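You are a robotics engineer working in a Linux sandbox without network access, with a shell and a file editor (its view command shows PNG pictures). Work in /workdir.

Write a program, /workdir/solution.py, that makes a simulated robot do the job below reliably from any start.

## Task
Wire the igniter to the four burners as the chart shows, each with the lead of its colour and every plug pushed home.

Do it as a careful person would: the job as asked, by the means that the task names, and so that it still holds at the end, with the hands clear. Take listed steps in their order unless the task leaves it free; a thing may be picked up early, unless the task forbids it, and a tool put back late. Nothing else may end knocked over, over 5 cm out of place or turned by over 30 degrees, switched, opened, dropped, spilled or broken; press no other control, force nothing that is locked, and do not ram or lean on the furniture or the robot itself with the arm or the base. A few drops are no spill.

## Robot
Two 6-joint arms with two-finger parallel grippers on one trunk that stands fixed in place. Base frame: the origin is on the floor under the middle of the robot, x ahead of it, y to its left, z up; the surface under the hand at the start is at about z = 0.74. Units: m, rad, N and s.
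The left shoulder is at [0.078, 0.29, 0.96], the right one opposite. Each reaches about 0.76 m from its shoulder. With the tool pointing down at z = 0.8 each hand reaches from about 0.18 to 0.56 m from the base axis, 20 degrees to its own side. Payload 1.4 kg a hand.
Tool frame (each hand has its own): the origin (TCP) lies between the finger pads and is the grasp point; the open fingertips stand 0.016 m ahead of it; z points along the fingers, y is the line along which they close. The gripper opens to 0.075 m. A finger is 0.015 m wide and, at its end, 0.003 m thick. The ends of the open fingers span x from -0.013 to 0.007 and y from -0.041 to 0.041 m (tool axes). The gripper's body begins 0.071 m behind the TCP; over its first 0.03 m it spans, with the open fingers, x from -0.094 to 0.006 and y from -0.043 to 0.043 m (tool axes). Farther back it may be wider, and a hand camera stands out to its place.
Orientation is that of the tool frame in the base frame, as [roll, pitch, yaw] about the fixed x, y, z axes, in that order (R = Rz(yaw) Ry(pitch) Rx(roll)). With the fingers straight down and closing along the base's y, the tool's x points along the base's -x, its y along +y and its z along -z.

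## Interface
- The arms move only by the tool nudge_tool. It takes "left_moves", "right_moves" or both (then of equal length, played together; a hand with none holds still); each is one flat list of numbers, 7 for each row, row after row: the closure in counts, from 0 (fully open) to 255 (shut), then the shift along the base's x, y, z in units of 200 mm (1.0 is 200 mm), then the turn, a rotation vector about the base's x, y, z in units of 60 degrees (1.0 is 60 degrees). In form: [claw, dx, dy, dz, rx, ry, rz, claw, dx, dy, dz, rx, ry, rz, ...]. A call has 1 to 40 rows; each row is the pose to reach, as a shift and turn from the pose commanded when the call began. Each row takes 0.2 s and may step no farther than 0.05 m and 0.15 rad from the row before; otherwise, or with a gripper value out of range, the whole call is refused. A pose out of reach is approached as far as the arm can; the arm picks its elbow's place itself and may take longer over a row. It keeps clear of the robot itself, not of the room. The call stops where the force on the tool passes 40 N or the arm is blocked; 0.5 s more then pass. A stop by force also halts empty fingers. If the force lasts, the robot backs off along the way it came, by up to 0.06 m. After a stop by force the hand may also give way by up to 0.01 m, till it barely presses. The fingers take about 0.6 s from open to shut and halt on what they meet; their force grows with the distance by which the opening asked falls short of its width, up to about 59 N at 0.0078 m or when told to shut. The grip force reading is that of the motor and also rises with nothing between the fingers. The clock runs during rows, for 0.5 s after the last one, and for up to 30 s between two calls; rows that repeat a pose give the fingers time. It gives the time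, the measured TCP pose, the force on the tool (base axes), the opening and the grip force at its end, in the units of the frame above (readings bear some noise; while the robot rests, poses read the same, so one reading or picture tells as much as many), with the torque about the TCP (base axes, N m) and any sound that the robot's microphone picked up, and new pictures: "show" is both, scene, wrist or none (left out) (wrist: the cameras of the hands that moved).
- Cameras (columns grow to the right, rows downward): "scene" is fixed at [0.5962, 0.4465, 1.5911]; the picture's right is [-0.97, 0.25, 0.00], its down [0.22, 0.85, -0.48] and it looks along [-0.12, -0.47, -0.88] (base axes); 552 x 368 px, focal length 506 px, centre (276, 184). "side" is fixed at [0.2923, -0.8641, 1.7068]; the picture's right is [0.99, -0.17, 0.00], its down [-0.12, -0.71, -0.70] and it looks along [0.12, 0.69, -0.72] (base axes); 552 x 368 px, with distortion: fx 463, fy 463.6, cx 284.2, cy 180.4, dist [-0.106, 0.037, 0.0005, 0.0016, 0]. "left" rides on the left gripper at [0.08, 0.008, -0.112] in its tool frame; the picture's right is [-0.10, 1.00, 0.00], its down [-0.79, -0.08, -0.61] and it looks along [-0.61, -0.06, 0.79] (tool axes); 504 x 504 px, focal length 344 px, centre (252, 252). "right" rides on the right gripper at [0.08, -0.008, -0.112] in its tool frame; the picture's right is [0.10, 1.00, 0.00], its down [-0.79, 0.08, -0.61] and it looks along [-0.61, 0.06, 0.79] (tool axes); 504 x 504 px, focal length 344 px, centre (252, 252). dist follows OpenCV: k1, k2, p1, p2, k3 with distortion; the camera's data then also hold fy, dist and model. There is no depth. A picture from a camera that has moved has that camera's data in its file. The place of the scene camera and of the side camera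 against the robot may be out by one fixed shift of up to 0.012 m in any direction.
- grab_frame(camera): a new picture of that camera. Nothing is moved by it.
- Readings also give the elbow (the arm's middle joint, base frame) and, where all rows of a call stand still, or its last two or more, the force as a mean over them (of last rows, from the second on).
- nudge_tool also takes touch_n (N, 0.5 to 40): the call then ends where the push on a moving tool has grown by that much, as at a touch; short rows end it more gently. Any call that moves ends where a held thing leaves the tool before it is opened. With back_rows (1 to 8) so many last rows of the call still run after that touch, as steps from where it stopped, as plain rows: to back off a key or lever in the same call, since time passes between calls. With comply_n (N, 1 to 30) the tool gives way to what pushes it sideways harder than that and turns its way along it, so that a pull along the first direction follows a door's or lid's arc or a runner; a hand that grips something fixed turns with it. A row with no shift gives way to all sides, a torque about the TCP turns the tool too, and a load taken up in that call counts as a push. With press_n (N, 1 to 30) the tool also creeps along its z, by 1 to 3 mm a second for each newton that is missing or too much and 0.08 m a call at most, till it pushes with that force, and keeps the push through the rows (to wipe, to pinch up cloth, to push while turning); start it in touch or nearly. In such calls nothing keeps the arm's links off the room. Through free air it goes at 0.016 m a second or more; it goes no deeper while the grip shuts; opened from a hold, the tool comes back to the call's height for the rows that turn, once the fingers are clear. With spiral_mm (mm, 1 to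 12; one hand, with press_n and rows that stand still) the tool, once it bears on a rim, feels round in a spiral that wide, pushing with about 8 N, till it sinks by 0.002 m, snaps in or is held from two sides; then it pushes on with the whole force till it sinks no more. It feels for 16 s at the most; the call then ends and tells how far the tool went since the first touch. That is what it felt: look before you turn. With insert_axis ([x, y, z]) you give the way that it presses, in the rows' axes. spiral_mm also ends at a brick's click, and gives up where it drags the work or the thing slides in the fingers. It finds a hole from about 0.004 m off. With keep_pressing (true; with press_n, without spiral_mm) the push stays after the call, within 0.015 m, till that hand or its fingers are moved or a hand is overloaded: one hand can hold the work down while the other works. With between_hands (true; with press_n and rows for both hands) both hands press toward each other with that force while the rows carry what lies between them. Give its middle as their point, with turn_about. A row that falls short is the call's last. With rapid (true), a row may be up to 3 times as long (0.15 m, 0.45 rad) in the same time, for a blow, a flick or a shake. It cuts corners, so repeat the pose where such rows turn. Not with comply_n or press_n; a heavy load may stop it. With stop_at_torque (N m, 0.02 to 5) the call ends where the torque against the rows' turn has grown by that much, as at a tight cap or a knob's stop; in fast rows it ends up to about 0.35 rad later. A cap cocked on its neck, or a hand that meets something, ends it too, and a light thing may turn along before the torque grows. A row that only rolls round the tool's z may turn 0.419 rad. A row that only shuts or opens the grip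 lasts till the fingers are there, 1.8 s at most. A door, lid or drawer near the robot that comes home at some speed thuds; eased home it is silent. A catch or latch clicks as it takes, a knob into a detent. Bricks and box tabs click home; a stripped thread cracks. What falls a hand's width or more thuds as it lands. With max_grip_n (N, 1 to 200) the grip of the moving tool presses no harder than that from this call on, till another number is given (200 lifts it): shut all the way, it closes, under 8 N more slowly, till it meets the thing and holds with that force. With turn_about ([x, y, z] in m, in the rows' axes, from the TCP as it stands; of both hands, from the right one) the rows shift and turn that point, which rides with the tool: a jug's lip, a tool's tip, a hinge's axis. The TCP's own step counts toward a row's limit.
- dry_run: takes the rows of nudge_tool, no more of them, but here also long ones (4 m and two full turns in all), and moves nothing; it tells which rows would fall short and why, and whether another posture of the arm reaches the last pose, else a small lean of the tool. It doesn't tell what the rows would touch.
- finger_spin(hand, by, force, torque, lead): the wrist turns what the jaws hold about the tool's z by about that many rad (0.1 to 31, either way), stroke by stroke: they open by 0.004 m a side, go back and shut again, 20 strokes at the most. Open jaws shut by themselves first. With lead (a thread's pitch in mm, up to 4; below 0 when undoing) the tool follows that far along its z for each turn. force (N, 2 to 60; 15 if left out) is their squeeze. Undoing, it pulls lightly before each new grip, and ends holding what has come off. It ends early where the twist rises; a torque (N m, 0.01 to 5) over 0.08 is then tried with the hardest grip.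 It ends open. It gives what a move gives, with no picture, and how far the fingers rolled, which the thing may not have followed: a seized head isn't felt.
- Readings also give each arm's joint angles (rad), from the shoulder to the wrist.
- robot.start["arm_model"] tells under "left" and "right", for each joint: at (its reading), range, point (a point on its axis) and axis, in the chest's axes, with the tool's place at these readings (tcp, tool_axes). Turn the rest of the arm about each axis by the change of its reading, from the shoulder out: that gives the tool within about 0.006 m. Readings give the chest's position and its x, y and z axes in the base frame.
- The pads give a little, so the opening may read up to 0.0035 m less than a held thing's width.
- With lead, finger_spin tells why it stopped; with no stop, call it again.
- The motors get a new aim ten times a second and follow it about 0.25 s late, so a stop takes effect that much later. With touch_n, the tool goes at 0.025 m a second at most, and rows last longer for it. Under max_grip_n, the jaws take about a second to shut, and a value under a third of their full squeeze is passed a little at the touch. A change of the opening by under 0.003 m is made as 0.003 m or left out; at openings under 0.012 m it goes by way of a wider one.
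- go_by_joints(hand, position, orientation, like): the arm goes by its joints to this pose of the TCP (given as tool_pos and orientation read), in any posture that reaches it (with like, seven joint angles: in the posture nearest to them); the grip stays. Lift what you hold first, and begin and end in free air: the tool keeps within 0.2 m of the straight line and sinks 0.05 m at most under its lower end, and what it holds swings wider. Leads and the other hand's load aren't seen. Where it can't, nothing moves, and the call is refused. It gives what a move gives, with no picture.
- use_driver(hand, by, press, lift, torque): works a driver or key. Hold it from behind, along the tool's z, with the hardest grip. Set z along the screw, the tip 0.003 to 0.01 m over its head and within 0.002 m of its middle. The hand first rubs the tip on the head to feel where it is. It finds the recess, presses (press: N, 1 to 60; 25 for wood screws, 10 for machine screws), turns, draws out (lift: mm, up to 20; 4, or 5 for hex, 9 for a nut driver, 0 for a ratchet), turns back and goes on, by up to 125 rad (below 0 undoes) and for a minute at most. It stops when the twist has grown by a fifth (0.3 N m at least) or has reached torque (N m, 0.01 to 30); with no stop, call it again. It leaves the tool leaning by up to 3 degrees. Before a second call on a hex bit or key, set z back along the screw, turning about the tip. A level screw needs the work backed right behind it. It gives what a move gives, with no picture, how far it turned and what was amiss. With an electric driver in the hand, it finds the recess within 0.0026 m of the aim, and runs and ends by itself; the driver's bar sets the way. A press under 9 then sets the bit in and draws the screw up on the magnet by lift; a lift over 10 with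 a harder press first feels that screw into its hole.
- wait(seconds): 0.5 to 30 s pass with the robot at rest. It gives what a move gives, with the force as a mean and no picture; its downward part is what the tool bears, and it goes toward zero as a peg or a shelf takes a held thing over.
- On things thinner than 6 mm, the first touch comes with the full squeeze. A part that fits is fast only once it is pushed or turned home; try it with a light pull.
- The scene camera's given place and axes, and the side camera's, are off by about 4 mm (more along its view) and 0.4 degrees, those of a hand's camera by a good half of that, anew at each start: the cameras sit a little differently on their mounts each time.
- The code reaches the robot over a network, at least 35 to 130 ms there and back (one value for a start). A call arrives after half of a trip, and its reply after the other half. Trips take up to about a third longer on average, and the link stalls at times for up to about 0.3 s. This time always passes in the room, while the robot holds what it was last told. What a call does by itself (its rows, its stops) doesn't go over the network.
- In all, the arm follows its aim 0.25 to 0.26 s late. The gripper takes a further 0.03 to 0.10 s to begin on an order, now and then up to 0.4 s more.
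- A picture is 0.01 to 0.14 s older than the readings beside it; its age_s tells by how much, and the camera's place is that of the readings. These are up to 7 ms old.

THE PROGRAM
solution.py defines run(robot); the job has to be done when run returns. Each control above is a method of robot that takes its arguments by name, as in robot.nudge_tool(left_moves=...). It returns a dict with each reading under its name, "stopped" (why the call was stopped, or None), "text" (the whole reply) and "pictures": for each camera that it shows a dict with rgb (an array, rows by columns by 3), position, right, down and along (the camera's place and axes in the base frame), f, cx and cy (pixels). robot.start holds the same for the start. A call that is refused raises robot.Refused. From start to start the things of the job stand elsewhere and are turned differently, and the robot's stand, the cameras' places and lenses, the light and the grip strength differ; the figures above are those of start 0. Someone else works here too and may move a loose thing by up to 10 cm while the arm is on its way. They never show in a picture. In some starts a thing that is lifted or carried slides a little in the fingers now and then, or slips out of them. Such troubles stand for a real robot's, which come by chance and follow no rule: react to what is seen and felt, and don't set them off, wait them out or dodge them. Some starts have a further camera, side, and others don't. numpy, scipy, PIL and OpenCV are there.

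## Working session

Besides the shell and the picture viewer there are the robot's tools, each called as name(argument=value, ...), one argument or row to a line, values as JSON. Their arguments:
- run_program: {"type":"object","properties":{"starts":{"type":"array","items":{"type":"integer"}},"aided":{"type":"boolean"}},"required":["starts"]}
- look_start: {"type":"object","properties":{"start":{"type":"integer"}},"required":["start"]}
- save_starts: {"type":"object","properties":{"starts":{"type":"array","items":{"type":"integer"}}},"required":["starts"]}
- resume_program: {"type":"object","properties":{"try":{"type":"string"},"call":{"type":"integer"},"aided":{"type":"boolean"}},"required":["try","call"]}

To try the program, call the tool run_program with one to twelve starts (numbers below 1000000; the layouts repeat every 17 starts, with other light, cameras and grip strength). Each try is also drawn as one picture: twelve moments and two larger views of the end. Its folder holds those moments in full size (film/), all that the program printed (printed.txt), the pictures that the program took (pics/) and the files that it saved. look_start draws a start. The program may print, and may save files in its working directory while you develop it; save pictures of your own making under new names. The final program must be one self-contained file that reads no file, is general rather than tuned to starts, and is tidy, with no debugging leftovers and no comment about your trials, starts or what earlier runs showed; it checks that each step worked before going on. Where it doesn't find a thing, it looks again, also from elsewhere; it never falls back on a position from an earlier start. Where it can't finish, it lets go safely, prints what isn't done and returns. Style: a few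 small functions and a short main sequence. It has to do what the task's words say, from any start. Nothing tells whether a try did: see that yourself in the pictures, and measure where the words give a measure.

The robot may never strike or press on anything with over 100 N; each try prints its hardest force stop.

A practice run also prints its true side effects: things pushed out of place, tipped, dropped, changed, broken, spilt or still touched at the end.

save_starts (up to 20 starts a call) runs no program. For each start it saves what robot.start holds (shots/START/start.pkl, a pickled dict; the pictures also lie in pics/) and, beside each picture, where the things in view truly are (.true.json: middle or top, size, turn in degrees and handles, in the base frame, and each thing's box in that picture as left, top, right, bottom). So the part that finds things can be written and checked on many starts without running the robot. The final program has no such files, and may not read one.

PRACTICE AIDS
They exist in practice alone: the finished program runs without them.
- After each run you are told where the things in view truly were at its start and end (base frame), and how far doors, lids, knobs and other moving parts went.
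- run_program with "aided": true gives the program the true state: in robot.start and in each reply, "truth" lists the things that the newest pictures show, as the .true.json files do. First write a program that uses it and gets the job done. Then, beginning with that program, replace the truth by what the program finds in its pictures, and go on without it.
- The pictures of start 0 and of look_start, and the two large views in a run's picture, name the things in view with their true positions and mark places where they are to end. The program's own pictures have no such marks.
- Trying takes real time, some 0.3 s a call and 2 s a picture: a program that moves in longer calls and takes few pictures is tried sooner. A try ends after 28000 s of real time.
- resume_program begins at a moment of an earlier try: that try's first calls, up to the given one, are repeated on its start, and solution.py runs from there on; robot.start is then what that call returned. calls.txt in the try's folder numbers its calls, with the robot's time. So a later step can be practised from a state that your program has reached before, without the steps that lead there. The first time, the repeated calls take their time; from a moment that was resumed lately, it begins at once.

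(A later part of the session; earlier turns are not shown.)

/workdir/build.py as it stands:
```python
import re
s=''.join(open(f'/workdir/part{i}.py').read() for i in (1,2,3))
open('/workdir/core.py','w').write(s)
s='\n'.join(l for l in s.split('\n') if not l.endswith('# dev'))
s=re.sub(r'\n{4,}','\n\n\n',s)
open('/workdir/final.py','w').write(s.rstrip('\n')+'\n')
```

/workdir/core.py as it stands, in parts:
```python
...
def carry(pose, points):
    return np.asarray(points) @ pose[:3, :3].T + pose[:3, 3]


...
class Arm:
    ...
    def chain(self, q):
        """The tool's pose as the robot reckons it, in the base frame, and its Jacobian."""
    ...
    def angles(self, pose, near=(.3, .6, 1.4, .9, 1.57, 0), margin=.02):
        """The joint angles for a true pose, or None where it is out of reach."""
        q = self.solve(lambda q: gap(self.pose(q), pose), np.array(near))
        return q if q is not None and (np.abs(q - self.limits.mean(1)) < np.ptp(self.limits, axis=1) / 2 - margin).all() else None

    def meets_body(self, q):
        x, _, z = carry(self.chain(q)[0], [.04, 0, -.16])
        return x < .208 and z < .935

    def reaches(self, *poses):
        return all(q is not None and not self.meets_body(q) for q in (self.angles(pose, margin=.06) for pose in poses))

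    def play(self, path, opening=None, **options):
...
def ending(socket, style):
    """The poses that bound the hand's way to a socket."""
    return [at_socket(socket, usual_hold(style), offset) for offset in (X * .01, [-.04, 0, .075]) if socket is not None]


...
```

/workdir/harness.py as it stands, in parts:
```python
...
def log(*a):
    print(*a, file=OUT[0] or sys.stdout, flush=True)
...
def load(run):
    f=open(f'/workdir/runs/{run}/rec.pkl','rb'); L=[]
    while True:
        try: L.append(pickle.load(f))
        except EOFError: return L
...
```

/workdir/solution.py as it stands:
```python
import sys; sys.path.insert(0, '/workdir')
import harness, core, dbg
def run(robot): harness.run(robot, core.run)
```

View /workdir/v/a.png

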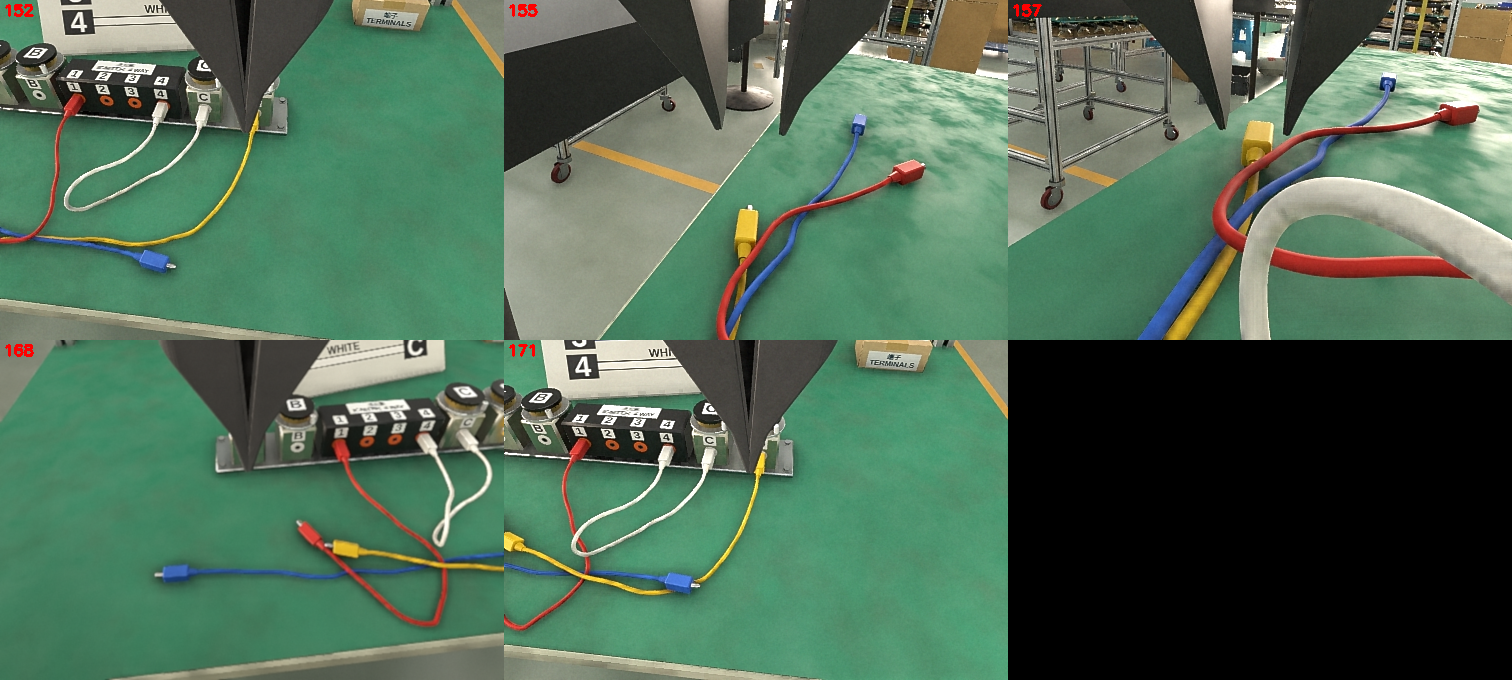

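```bash
cd /workdir && export OMP_NUM_THREADS=1 && cat > t31.py <<'E'
import harness,sys,numpy as np
def show(run,ns):
    L=harness.load(run)
    for n in ns:
        name,k,r=L[n]; side='left' if 'left_moves' in k else 'right'
        print(run,n,side,len(k[side+'_moves'])//7,r[side+'_tool_pos'],r[side+'_orientation'],'F',r[side+'_wrist_force'],'T',r[side+'_torque'],r[side+'_joint angles'],(r['stopped'] or '')[:30])
    print(); return L
L=show('034_start85',range(157,166))
R=np.reshape(L[161][1]['right_moves'],(-1,7)); print((R[:,1:4]*.2+L[160][2]['right_tool_pos']).round(3)); print(L[161][2]['text'])
print([ (t['name'],t.get('middle')) for t in L[161][2].get('truth') or []])
L=show('034_start93',list(range(51,58))+list(range(75,84)))
print(L[0][2]['arm_model']['left']['range'])
E
python t31.py
```

```text
034_start85 157 right 1 [0.2909, 0.0732, 0.773] [3.095, 0.641, -1.298] F [-0.2, -0.6, -0.4] T [0.03, 0.03, -0.03] [0.887, 0.681, 0.0, 1.834, 0.262, 1.03, -0.869] 
034_start85 158 right 12 [0.2883, 0.0894, 0.7561] [3.101, 0.689, -1.306] F [-1.0, -0.1, 0.1] T [-0.01, -0.01, 0.05] [0.904, 0.74, 0.0, 1.84, 0.14, 1.007, -0.822] 
034_start85 159 right 4 [0.2885, 0.0912, 0.757] [3.108, 0.698, -1.293] F [-18.3, -12.1, 11.7] T [0.12, -0.13, 0.13] [0.904, 0.738, 0.0, 1.841, 0.133, 1.0, -0.829] 
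034_start85 160 right 8 [0.2941, 0.0563, 0.8558] [3.094, 0.469, -1.294] F [-0.4, -0.2, -0.6] T [-0.01, -0.03, 0.01] [0.911, 0.541, 0.0, 1.637, 0.71, 1.168, -0.897] 
034_start85 161 right 22 [0.3838, -0.0004, 0.8592] [-2.95, 0.436, -2.417] F [-1.9, -1.6, -1.1] T [0.05, -0.01, 0.01] [0.824, 0.518, 0.0, 1.682, 0.524, 1.805, 0.094] stopped in row 14 (right hand)
034_start85 162 right 10 [0.3455, 0.0757, 0.8623] [3.101, 0.69, -1.7] F [-1.8, -2.0, 0.6] T [0.0, 0.0, -0.04] [0.82, 0.508, 0.0, 1.754, 0.311, 1.157, -0.513] 
034_start85 163 right 12 [0.348, 0.0773, 0.7559] [3.1, 0.686, -1.7] F [-0.2, -0.1, 0.7] T [-0.03, 0.03, 0.01] [0.819, 0.75, 0.0, 1.843, -0.017, 1.155, -0.515] 
034_start85 164 right 4 [0.3482, 0.0773, 0.7556] [3.103, 0.691, -1.7] F [-0.9, 1.1, -0.8] T [0.03, 0.01, -0.01] [0.819, 0.75, 0.0, 1.848, -0.028, 1.155, -0.515] 
034_start85 165 right 6 [0.344, 0.0499, 0.8573] [3.087, 0.693, -1.711] F [-0.9, -0.9, -0.5] T [0.06, -0.04, 0.01] [0.775, 0.454, 0.0, 1.857, 0.278, 1.124, -0.548] 

[[ 0.301  0.052  0.856]
 [ 0.308  0.048  0.856]
 [ 0.314  0.044  0.856]
 [ 0.321  0.04   0.856]
 [ 0.328  0.036  0.856]
 [ 0.335  0.033  0.856]
 [ 0.341  0.028  0.856]
 [ 0.348  0.024  0.856]
 [ 0.355  0.02   0.856]
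 [ 0.362  0.016  0.856]
 [ 0.369  0.013  0.855]
 [ 0.376  0.009  0.856]
 [ 0.38   0.006  0.855]
 [ 0.385  0.004  0.855]
 [ 0.389  0.001  0.855]
 [ 0.394 -0.002  0.855]
 [ 0.398 -0.004  0.855]
 [ 0.403 -0.007  0.855]
 [ 0.407 -0.009  0.855]
 [ 0.412 -0.012  0.855]
 [ 0.417 -0.014  0.855]
 [ 0.417 -0.014  0.855]]
t: 452.7
left_tool_pos: [0.2707, 0.3777, 1.0083]
left_orientation: [3.108, 0.089, 3.14]
left_wrist_force: [-0.6, -0.5, -0.2]
left_torque: [-0.01, -0.04, 0.03]
left_gripper_width: 0.0
left_finger_force: 45.3
left_joint angles: [-0.293, -0.103, 0.0, 1.799, 1.351, 1.576, -0.293]
left_elbow: [0.0529, 0.2979, 1.2229]
right_tool_pos: [0.3838, -0.0004, 0.8592]
right_orientation: [-2.95, 0.436, -2.417]
right_wrist_force: [-1.9, -1.6, -1.1]
right_torque: [0.05, -0.01, 0.01]
right_gripper_width: 0.0115
right_finger_force: 59.2
right_joint angles: [0.824, 0.518, 0.0, 1.682, 0.524, 1.805, 0.094]
right_elbow: [0.1619, -0.1891, 1.1889]
right joints allow a turn about the tool's z of: [1.92, -2.269]
chest position: [0.0001, 0.0, 0.9599]
chest axes: [[1.0, 0.0, 0.0], [0.0, 1.0, 0.0], [0.0, 0.0, 1.0]]
stops so far: 1, the hardest at 40 N
stopped in row 14 (right hand): the force on the tool passed its limit at 40 N (the readings are from after the stop); the commanded pose is now the measured one
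[('red ignition lead', None), ('red lead plug', None), ('red lead plug', None), ('yellow ignition lead', None), ('yellow lead plug', None), ('yellow lead plug', None), ('blue ignition lead', None), ('blue lead plug', None), ('blue lead plug', None), ('white ignition lead', None), ('white lead plug', None), ('white lead plug', None), ('wiring chart', None)]
034_start93 51 left 3 [0.4129, -0.1405, 0.8354] [-3.052, 0.698, -3.077] F [0.7, -0.5, 1.0] T [0.03, -0.01, -0.01] [0.995, 0.944, 0.0, 1.1, 0.623, 2.11, 0.892] 
034_start93 52 left 1 [0.4129, -0.1404, 0.8353] [-3.053, 0.697, -3.078] F [-0.1, 0.0, 0.0] T [0.0, -0.02, 0.0] [0.995, 0.944, 0.0, 1.1, 0.623, 2.11, 0.892] 
034_start93 53 left 16 [0.4336, -0.17, 0.7926] [-3.066, 0.665, -3.087] F [1.1, -1.1, -0.1] T [0.04, -0.01, -0.01] [0.986, 1.248, 0.0, 0.667, 0.78, 2.086, 0.895] 
034_start93 54 left 10 [0.4338, -0.1734, 0.7979] [-3.062, 0.667, -3.082] F [-0.6, 0.2, 0.5] T [0.0, 0.01, -0.04] [0.988, 1.264, 0.0, 0.62, 0.81, 2.087, 0.899] 
034_start93 55 left 10 [0.4339, -0.1697, 0.7915] [-3.07, 0.665, -3.091] F [0.8, -1.9, -1.3] T [0.01, 0.0, -0.05] [0.986, 1.25, 0.0, 0.67, 0.775, 2.086, 0.892] 
034_start93 56 left 1 [0.4339, -0.1696, 0.7914] [-3.07, 0.665, -3.091] F [0.5, -1.5, -0.5] T [0.0, 0.0, 0.0] [0.986, 1.25, 0.0, 0.67, 0.777, 2.086, 0.892] 
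034_start93 57 left 4 [0.4335, -0.1691, 0.7907] [-3.072, 0.665, -3.091] F [0.9, -1.5, 0.3] T [0.0, -0.01, -0.01] [0.986, 1.248, 0.0, 0.677, 0.773, 2.086, 0.892] 
034_start93 75 left 1 [0.4145, -0.1421, 0.8312] [-3.053, 0.703, -3.081] F [0.4, -0.3, -0.1] T [0.03, 0.02, -0.04] [0.995, 0.956, 0.0, 1.098, 0.609, 2.115, 0.887] 
034_start93 76 left 16 [0.4332, -0.1713, 0.7919] [-3.077, 0.677, -3.086] F [0.1, -1.4, 0.7] T [-0.03, 0.0, 0.02] [0.993, 1.265, 0.0, 0.641, 0.794, 2.105, 0.902] 
034_start93 77 left 10 [0.4317, -0.171, 0.7823] [-3.093, 0.665, -3.096] F [1.2, -1.4, -0.9] T [0.02, 0.01, -0.01] [0.993, 1.3, 0.0, 0.602, 0.817, 2.101, 0.906] 
034_start93 78 left 10 [0.4331, -0.1725, 0.792] [-3.075, 0.669, -3.084] F [1.1, -2.0, -0.2] T [0.0, 0.02, 0.01] [0.991, 1.285, 0.0, 0.597, 0.822, 2.098, 0.906] 
034_start93 79 left 1 [0.4328, -0.1726, 0.7918] [-3.075, 0.669, -3.086] F [0.5, -1.4, -0.5] T [0.04, 0.03, -0.01] [0.993, 1.285, 0.0, 0.597, 0.822, 2.098, 0.908] 
034_start93 80 left 10 [0.4388, -0.1749, 0.7993] [-3.068, 0.679, -3.084] F [-0.9, 1.8, -0.6] T [-0.03, 0.03, -0.02] [0.988, 1.307, 0.0, 0.529, 0.853, 2.1, 0.895] 
034_start93 81 left 10 [0.4373, -0.1715, 0.7905] [-3.086, 0.682, -3.089] F [-0.7, 2.3, 0.2] T [-0.01, -0.02, 0.0] [0.99, 1.3, 0.0, 0.576, 0.824, 2.114, 0.897] 
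034_start93 82 left 10 [0.4436, -0.1752, 0.7899] [-3.08, 0.68, -3.088] F [-0.9, -1.1, -0.2] T [0.02, 0.03, 0.01] [0.983, 1.384, 0.0, 0.41, 0.899, 2.105, 0.89] 
034_start93 83 left 4 [0.4429, -0.1734, 0.787] [-3.084, 0.679, -3.091] F [0.4, 1.1, -0.1] T [-0.01, -0.03, -0.02] [0.981, 1.363, 0.0, 0.464, 0.869, 2.103, 0.888] 

[[-2.58309, 3.01942], [-1.53589, 2.05949], [0.0, 0.0], [0.03491, 3.05433], [-1.53589, 1.53589], [0.03491, 3.10669], [-2.05949, 2.05949]]
```

```bash
cd /workdir && export OMP_NUM_THREADS=1 && cat > t32.py <<'E'
import harness,sys,glob,re,numpy as np
rows=[]
for f in sorted(glob.glob('runs/034_*')+glob.glob('runs/030_*')+glob.glob('runs/027_*')):
    L=harness.load(f[5:]); LL=[l for l in open(f+'/log.txt') if 'calibrate' not in l and 'lack' not in l]; k=0
    for n,l in enumerate(LL):
        if l.startswith('JOB'): side=l.split()[1]; so=l.split()[-1]; k=0
        if l.startswith('  hold'):
            k+=1
            if k==2:
                r=L[int(l.split()[1])][2]; rest=''.join(LL[n+1:n+12]).split('survey')[0].split('  hold')[0]
                rows.append((r[side+'_joint angles'][3],f[5:],side,so,'snap' in rest,rest.count('resync'),rest.count('push')))
print(len(rows))
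for r in sorted(rows)[:40]: print(*r)
E
python t32.py
```

```text
295
0.597 034_start93 left 6 False 1 0
0.667 034_start98 left 7 True 2 3
0.67 034_start93 left 6 False 0 0
0.712 034_start93 left 6 True 0 3
0.791 030_start76 left 6 True 0 3
0.801 030_start81 left 7 True 2 3
0.805 027_start64 left 7 True 1 3
0.833 034_start77 right 1 True 2 3
0.836 030_start86 right 1 True 0 3
0.864 030_start80 right 2 True 1 3
0.876 027_start67 right 1 True 2 3
0.881 027_start67 right 1 False 2 1
0.89 027_start63 right 2 True 0 3
0.89 034_start101 right 1 True 1 3
0.892 027_start65 left 4 False 1 3
0.899 030_start78 left 6 True 0 3
0.911 030_start84 right 1 True 0 3
0.916 027_start60 right 1 True 1 3
0.953 027_start61 left 6 True 2 3
0.984 030_start74 right 0 True 0 3
1.031 030_start72 right 0 True 0 3
1.038 030_start86 left 6 True 0 3
1.049 030_start87 left 7 True 0 3
1.051 034_start93 right 0 True 2 3
1.054 027_start70 left 7 True 0 4
1.063 034_start85 left 6 True 0 3
1.065 030_start82 left 4 True 0 3
1.066 034_start89 right 0 True 0 3
1.072 027_start68 right 1 True 0 3
1.072 034_start79 right 3 True 1 3
1.073 030_start76 right 0 True 1 3
1.084 027_start71 right 0 True 0 3
1.084 034_start88 right 0 True 0 3
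1.11 034_start99 left 4 True 0 3
1.112 030_start81 right 3 True 0 4
1.117 034_start100 right 0 True 1 3
1.129 027_start62 right 3 True 0 3
1.131 030_start78 left 5 False 2 3
1.133 030_start83 right 0 True 1 3
1.133 034_start73 right 0 True 1 3
```

```bash
cd /workdir && export OMP_NUM_THREADS=1 && sed -i 's/for offset in (X \* .01, \[-.04, 0, .075\])/for offset in (X * .02, [-.04, 0, .075])/' part3.py && grep -n "X \* .02, \[" part3.py && python build.py && (timeout 570 python t3.py 12 16 0 1 2 3 4 5 > /tmp/a.txt &  timeout 570 python t3.py 6 7 8 9 10 11 13 14 15 > /tmp/b.txt; wait); cat /tmp/a.txt /tmp/b.txt
cat > stub2.py <<'E'
import sys; sys.path.insert(0, '/workdir')
import harness, core, dbg, numpy as np
def run(robot):
    rw=core.read_wiring
    def fake(arms):
        rw(arms); rng=np.random.default_rng(int(robot.start['pictures']['left']['rgb'].sum()))
        w={}
        for c,i,b in zip(rng.permutation(core.COLOURS),core.IGNITER,rng.permutation([0,1,6,7])): w[i]=w[int(b)]=str(c)
        print('FAKE',[w[k][0] for k in range(8)]); log('FAKE',w); return w
    core.read_wiring=fake
    harness.run(robot, core.run)
E
cp stub2.py solution.py; cp core.py old/core_035.py
```

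```text
168:    return [at_socket(socket, usual_hold(style), offset) for offset in (X * .02, [-.04, 0, .075]) if socket is not None]
12 113  Rw(-8,14)5 Rr(-1,-28)2 Lw(-6,-25)6 Lb(-13,-29)4 Rb(-15,11)None>(-110.0,90.0,-27.5|y60 p-0 r0) Lr(-4,11)1 Lb(-11,9)0[1.0] Ry(-19,18)3 Ry(-17,-21)7
16 53  Ly(-4,-7)3 Rw(-4,11)5 Rw(-5,-26)6 Lr(-10,-19)2 Ry(-11,30)7 Rr(-12,20)1 Lb(-14,-16)4[1.9] Lb(-13,23)0
0 29  Rw(-3,24)5 Lw(-6,-16)6 Lr(-10,-19)2 Ry(-9,-26)7 Ry(-19,12)3 Rr(-10,21)1 Lb(-15,29)0 Lb(-19,-10)4[1.0]
1 37  Rr(-8,19)1 Lr(-9,-20)2 Lw(-5,-15)6 Lb(-14,-11)4 Lw(-4,22)5 Lb(-8,27)0 Ry(-20,22)3 Ly(-20,-17)None>(-160.0,-150.0,-27.5|y-60 p-0 r0) Ry(-16,-15)7
2 26  Lr(-0,-28)2 Lr(-4,11)1 Lb(-11,-17)4 Lb(-12,22)0 Ly(-17,28)3 Ly(-17,-11)7 Lw(-7,26)5[0.5] Lw(-5,-13)6[0.7]
3 28  Rb(-3,30)0 Lb(-4,-9)4 Rw(-3,12)5 Rw(-6,-27)6 Rr(-12,-26)2 Rr(-11,13)1 Ry(-21,14)3 Ry(-21,-25)7
4 37  Rw(-4,-17)6 Rw(-8,21)5 Rb(-15,-27)4 Rb(-10,11)0 Rr(-3,13)1 Rr(-8,-21)2 Ry(-12,26)3 Ly(-18,-12)None[1.0]>(-135.0,-120.0,-27.5|y-60 p-0 r0) Ry(-14,-12)7[1.0]
5 29  Lr(-2,-11)2 Rw(-3,14)5 Rr(-15,26)1 Lb(-6,29)0 Lb(-15,-8)4 Rw(-7,-26)6 Ry(-17,21)3 Ry(-17,-18)7
6 42  Lr(-3,-7)2 Rw(-2,24)5 Rw(-8,-14)6 Rb(-16,-26)4 Rb(-13,13)0 Lr(-5,31)1 Ry(-17,26)3 Ly(-22,-13)None>(-135.0,-120.0,-27.5|y-60 p-0 r0) Ry(-14,-12)7[1.0]
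7 32  Rw(-8,20)5 Rw(-13,-18)6 Ry(-4,8)3 Rr(-3,-23)2 Rr(-10,14)1 Rb(-8,-26)4 Rb(-15,11)0[1.0] Ry(-14,-29)7
8 35  Lw(-4,-17)6 Lb(-15,-14)4 Rw(-4,21)5 Rb(-19,25)0 Rr(-10,13)1 Ry(-16,11)3[0.5] Rr(-8,-21)2 Ry(-20,-28)7
9 50  Rw(-5,-30)6 Rw(-7,10)5 Rr(-9,20)1 Lb(-20,-25)4 Lb(-13,13)0 Lr(-9,-20)2 Ry(-20,20)3 Ly(-21,-19)None>(-160.0,-180.0,-27.5|y-60 p-0 r0) Ry(-16,-18)7
10 93  Lr(-4,27)1 Lr(-5,-13)2 Lw(-7,23)5 Lw(-8,-17)6 Rb(-10,-23)4 Rb(-19,15)None>(-135.0,150.0,-27.5|y60 p-0 r0) Lb(-14,15)0[0.8] Ly(-13,31)3 Ly(-20,-8)None[0.6]>(-160.0,-150.0,-27.5|y-60 p-0 r0) Ry(-16,-15)7
11 35  Lb(-2,-31)4 Lw(-5,20)5 Lw(-6,-18)6 Lr(-10,19)1 Rb(-3,7)None>(-135.0,90.0,-27.5|y60 p0 r0) Lb(-14,9)0 Ry(-18,11)3 Lr(-9,-20)2 Ly(-21,-27)7
13 71  Lb(-9,28)0 Lb(-14,-10)4 Lw(-4,13)5 Lr(-7,-16)2[0.5] Lw(-11,-25)6 Rr(-16,21)None>(-85.0,150.0,-27.5|y60 p0 r0) Lr(-8,15)1[0.9] Ry(-19,15)3 Ry(-17,-24)7
14 27  Lr(-11,-11)2 Rw(-4,-23)6 Rw(-6,16)5 Rr(-13,28)1 Lb(-4,33)0 Lb(-18,-3)4 Ry(-16,19)3 Ry(-21,-20)7
15 32  Rw(-3,-15)6 Rw(-3,21)5 Rb(-12,-25)4 Rb(-20,13)0 Rr(-2,-30)1 Rr(-3,8)2[0.8] Ry(-17,22)3 Ry(-21,-16)7
```

```bash
cd /workdir && export OMP_NUM_THREADS=1 && python - <<'E'
s=open('part2.py').read()
s=s.replace('''    def meets_body(self, q):
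        x, _, z = carry(self.chain(q)[0], [.04, 0, -.16])
        return x < .208 and z < .935

    def reaches(self, *poses):
        return all(q is not None and not self.meets_body(q) for q in (self.angles(pose, margin=.06) for pose in poses))
''','''    def at_ease(self, q):
        """The elbow is bent, and the wrist is ahead of the robot's body or above it."""
        x, _, z = carry(self.chain(q)[0], [.04, 0, -.16])
        return q[2] > .55 and (x > .208 or z > .935)

    def reaches(self, *poses):
        return all(q is not None and self.at_ease(q) for q in (self.angles(pose, margin=.06) for pose in poses))
''')
open('part2.py','w').write(s)
import harness,glob
for f in sorted(glob.glob('runs/034_*')+glob.glob('runs/030_*')):
    L=harness.load(f[5:]); v=sorted((r[s+'_joint angles'][3],n) for n,(_,k,r) in enumerate(L) for s in('left','right') if s+'_moves' in k and 'show' in k)
    print(f,v[:4])
E
python build.py; (timeout 500 python t3.py 8 9 13 1 > /tmp/a.txt &  timeout 500 python t3.py 10 16 2 15 > /tmp/b.txt; wait); cat /tmp/a.txt /tmp/b.txt;  cp core.py old/core_035.py
```

```text
runs/030_start72 [(0.855, 11), (0.942, 215), (0.976, 7), (1.031, 138)]
runs/030_start74 [(0.803, 11), (0.984, 192), (0.997, 7), (1.087, 32)]
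runs/030_start75 [(0.644, 28), (1.178, 264), (1.183, 274), (1.234, 15)]
runs/030_start76 [(0.791, 57), (0.906, 11), (1.007, 47), (1.072, 7)]
runs/030_start78 [(0.356, 171), (0.899, 153), (0.915, 70), (0.958, 11)]
runs/030_start80 [(0.454, 21), (0.819, 157), (0.85, 39), (0.864, 81)]
runs/030_start81 [(0.801, 272), (0.833, 155), (0.859, 184), (0.988, 127)]
runs/030_start82 [(0.588, 30), (0.679, 7), (0.698, 42), (1.004, 379)]
runs/030_start83 [(0.883, 265), (1.133, 193), (1.194, 7), (1.258, 5)]
runs/030_start84 [(0.494, 154), (0.906, 156), (0.911, 196), (0.916, 126)]
runs/030_start86 [(0.456, 99), (0.599, 71), (0.836, 53), (0.901, 41)]
runs/030_start87 [(0.93, 351), (1.042, 21), (1.049, 308), (1.065, 55)]
runs/034_start100 [(0.892, 272), (1.117, 175), (1.183, 7), (1.237, 15)]
runs/034_start101 [(0.667, 156), (0.841, 127), (0.89, 194), (0.939, 158)]
runs/034_start73 [(0.67, 99), (0.689, 127), (0.878, 11), (1.002, 7)]
runs/034_start77 [(0.67, 128), (0.833, 108), (0.88, 98), (0.96, 25)]
runs/034_start79 [(0.55, 21), (0.899, 39), (0.944, 41), (1.072, 191)]
runs/034_start85 [(0.538, 71), (0.682, 41), (0.998, 43), (1.011, 99)]
runs/034_start88 [(0.602, 69), (0.927, 11), (0.997, 7), (1.084, 81)]
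runs/034_start89 [(0.812, 11), (0.97, 7), (0.99, 200), (1.066, 136)]
runs/034_start93 [(0.597, 79), (0.67, 56), (0.712, 181), (0.881, 11)]
runs/034_start97 [(0.499, 21), (0.834, 115), (0.836, 228), (0.85, 39)]
runs/034_start98 [(0.667, 190), (0.819, 31), (0.944, 152), (1.086, 265)]
runs/034_start99 [(0.489, 30), (0.597, 7), (0.675, 39), (0.764, 152)]
8 27  Rw(-4,-17)6 Lb(-15,-14)4 Rw(-4,21)5 Rb(-19,25)0 Rr(-10,13)1 Ry(-16,11)3[0.5] Rr(-8,-21)2 Ry(-20,-28)7
9 41  Rw(-5,-30)6 Rw(-7,10)5 Rr(-9,20)1 Lb(-20,-25)4 Lb(-13,13)0 Lr(-9,-20)2 Ry(-20,20)3 Ly(-21,-19)None>(-160.0,-180.0,-27.5|y-60 p-0 r0) Ry(-16,-18)7
13 65  Lb(-9,28)0 Lb(-14,-10)4 Lw(-4,13)5 Lr(-7,-16)2[0.5] Lw(-11,-25)6 Rr(-16,21)None>(-135.0,180.0,-27.5|y60 p0 r0) Lr(-14,18)1 Ry(-19,15)3 Ry(-17,-24)7
1 31  Rr(-8,19)1 Lr(-9,-20)2 Lw(-5,-15)6 Lb(-14,-11)4 Lw(-4,22)5 Lb(-8,27)0 Ry(-20,22)3 Ly(-20,-17)None>(-160.0,-150.0,-27.5|y-60 p-0 r0) Ry(-16,-15)7
10 89  Lr(-4,27)1 Lr(-5,-13)2 Lw(-7,23)5 Lw(-8,-17)None>(-110.0,-120.0,-27.5|y-60 p-0 r0) Rw(-11,-12)6 Rb(-10,-23)4 Rb(-19,15)None>(-135.0,150.0,-27.5|y60 p-0 r0) Lb(-14,15)0[0.8] Ly(-13,31)3 Ly(-20,-8)None[0.6]>(-160.0,-150.0,-27.5|y-60 p-0 r0) Ry(-16,-15)7
16 73  Ly(-4,-7)3 Rw(-4,11)5 Rw(-5,-26)6 Lr(-10,-19)2 Ly(-11,30)None>(-160.0,270.0,-27.5|y60 p-0 r0) Rr(-12,20)None>(-160.0,180.0,-27.5|y60 p0 r0) Lb(-14,-16)4[0.9] Ry(-16,27)7 Lb(-13,23)0 Lr(-16,18)1
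2 31  Rr(-0,-28)None>(-85.0,-270.0,-27.5|y-60 p0 r0) Lr(-4,11)1 Lr(-12,-22)2 Lb(-11,-17)4 Lb(-12,22)0 Ly(-17,28)3 Ly(-17,-11)7 Lw(-7,26)5[0.5] Lw(-5,-13)6[0.7]
15 27  Rw(-3,-15)6 Rw(-3,21)5 Rb(-12,-25)4 Rb(-20,13)0 Rr(-2,-30)1 Rr(-3,8)2[0.8] Ry(-17,22)3 Ry(-21,-16)7
```

```bash
cd /workdir && export OMP_NUM_THREADS=1 && sed -i 's/return q\[2\] > .55 and/return q[2] > .3 and/' part2.py && sed -i 's/for offset in (X \* .02, /for offset in (X * .025, /' part3.py && python build.py; (timeout 500 python t3.py 8 9 13 1 > /tmp/a.txt &  timeout 500 python t3.py 10 16 2 15 > /tmp/b.txt; wait); cat /tmp/a.txt /tmp/b.txt;  cp core.py old/core_035.py
```

```text
8 29  Rw(-4,-17)6 Lb(-15,-14)4 Rw(-4,21)5 Rb(-19,25)0 Rr(-10,13)1 Ry(-16,11)3[0.5] Rr(-8,-21)2 Ry(-20,-28)7
9 46  Rw(-5,-30)6 Rw(-7,10)5 Rr(-9,20)1 Lb(-20,-25)4 Lb(-13,13)0 Lr(-9,-20)2 Ry(-20,20)3 Ly(-21,-19)None>(-160.0,-180.0,-27.5|y-60 p-0 r0) Ry(-16,-18)7
13 71  Lb(-9,28)0 Lb(-14,-10)4 Lw(-4,13)5 Lr(-7,-16)2[0.5] Lw(-11,-25)6 Rr(-16,21)None>(-85.0,150.0,-27.5|y60 p0 r0) Lr(-8,15)1[0.9] Ry(-19,15)3 Ry(-17,-24)7
1 36  Rr(-8,19)1 Lr(-9,-20)2 Lw(-5,-15)6 Lb(-14,-11)4 Lw(-4,22)5 Lb(-8,27)0 Ry(-20,22)3 Ly(-20,-17)None>(-160.0,-150.0,-27.5|y-60 p-0 r0) Ry(-16,-15)7
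10 99  Lr(-4,27)1 Lr(-5,-13)2 Lw(-7,23)5 Lw(-8,-17)None>(-110.0,-120.0,-27.5|y-60 p-0 r0) Rw(-11,-12)6 Rb(-10,-23)4 Rb(-19,15)None>(-135.0,150.0,-27.5|y60 p-0 r0) Lb(-14,15)0[0.8] Ly(-13,31)3 Ly(-20,-8)None[0.6]>(-160.0,-150.0,-27.5|y-60 p-0 r0) Ry(-16,-15)7
16 46  Ly(-4,-7)3 Rw(-4,11)5 Rw(-5,-26)6 Lr(-10,-19)2 Ry(-11,30)7 Rr(-12,20)1 Lb(-14,-16)4[1.9] Lb(-13,23)0
2 23  Lr(-0,-28)2 Lr(-4,11)1 Lb(-11,-17)4 Lb(-12,22)0 Ly(-17,28)3 Ly(-17,-11)7 Lw(-7,26)5[0.5] Lw(-5,-13)6[0.7]
15 29  Rw(-3,-15)6 Rw(-3,21)5 Rb(-12,-25)4 Rb(-20,13)0 Rr(-2,-30)1 Rr(-3,8)2[0.8] Ry(-17,22)3 Ry(-21,-16)7
```

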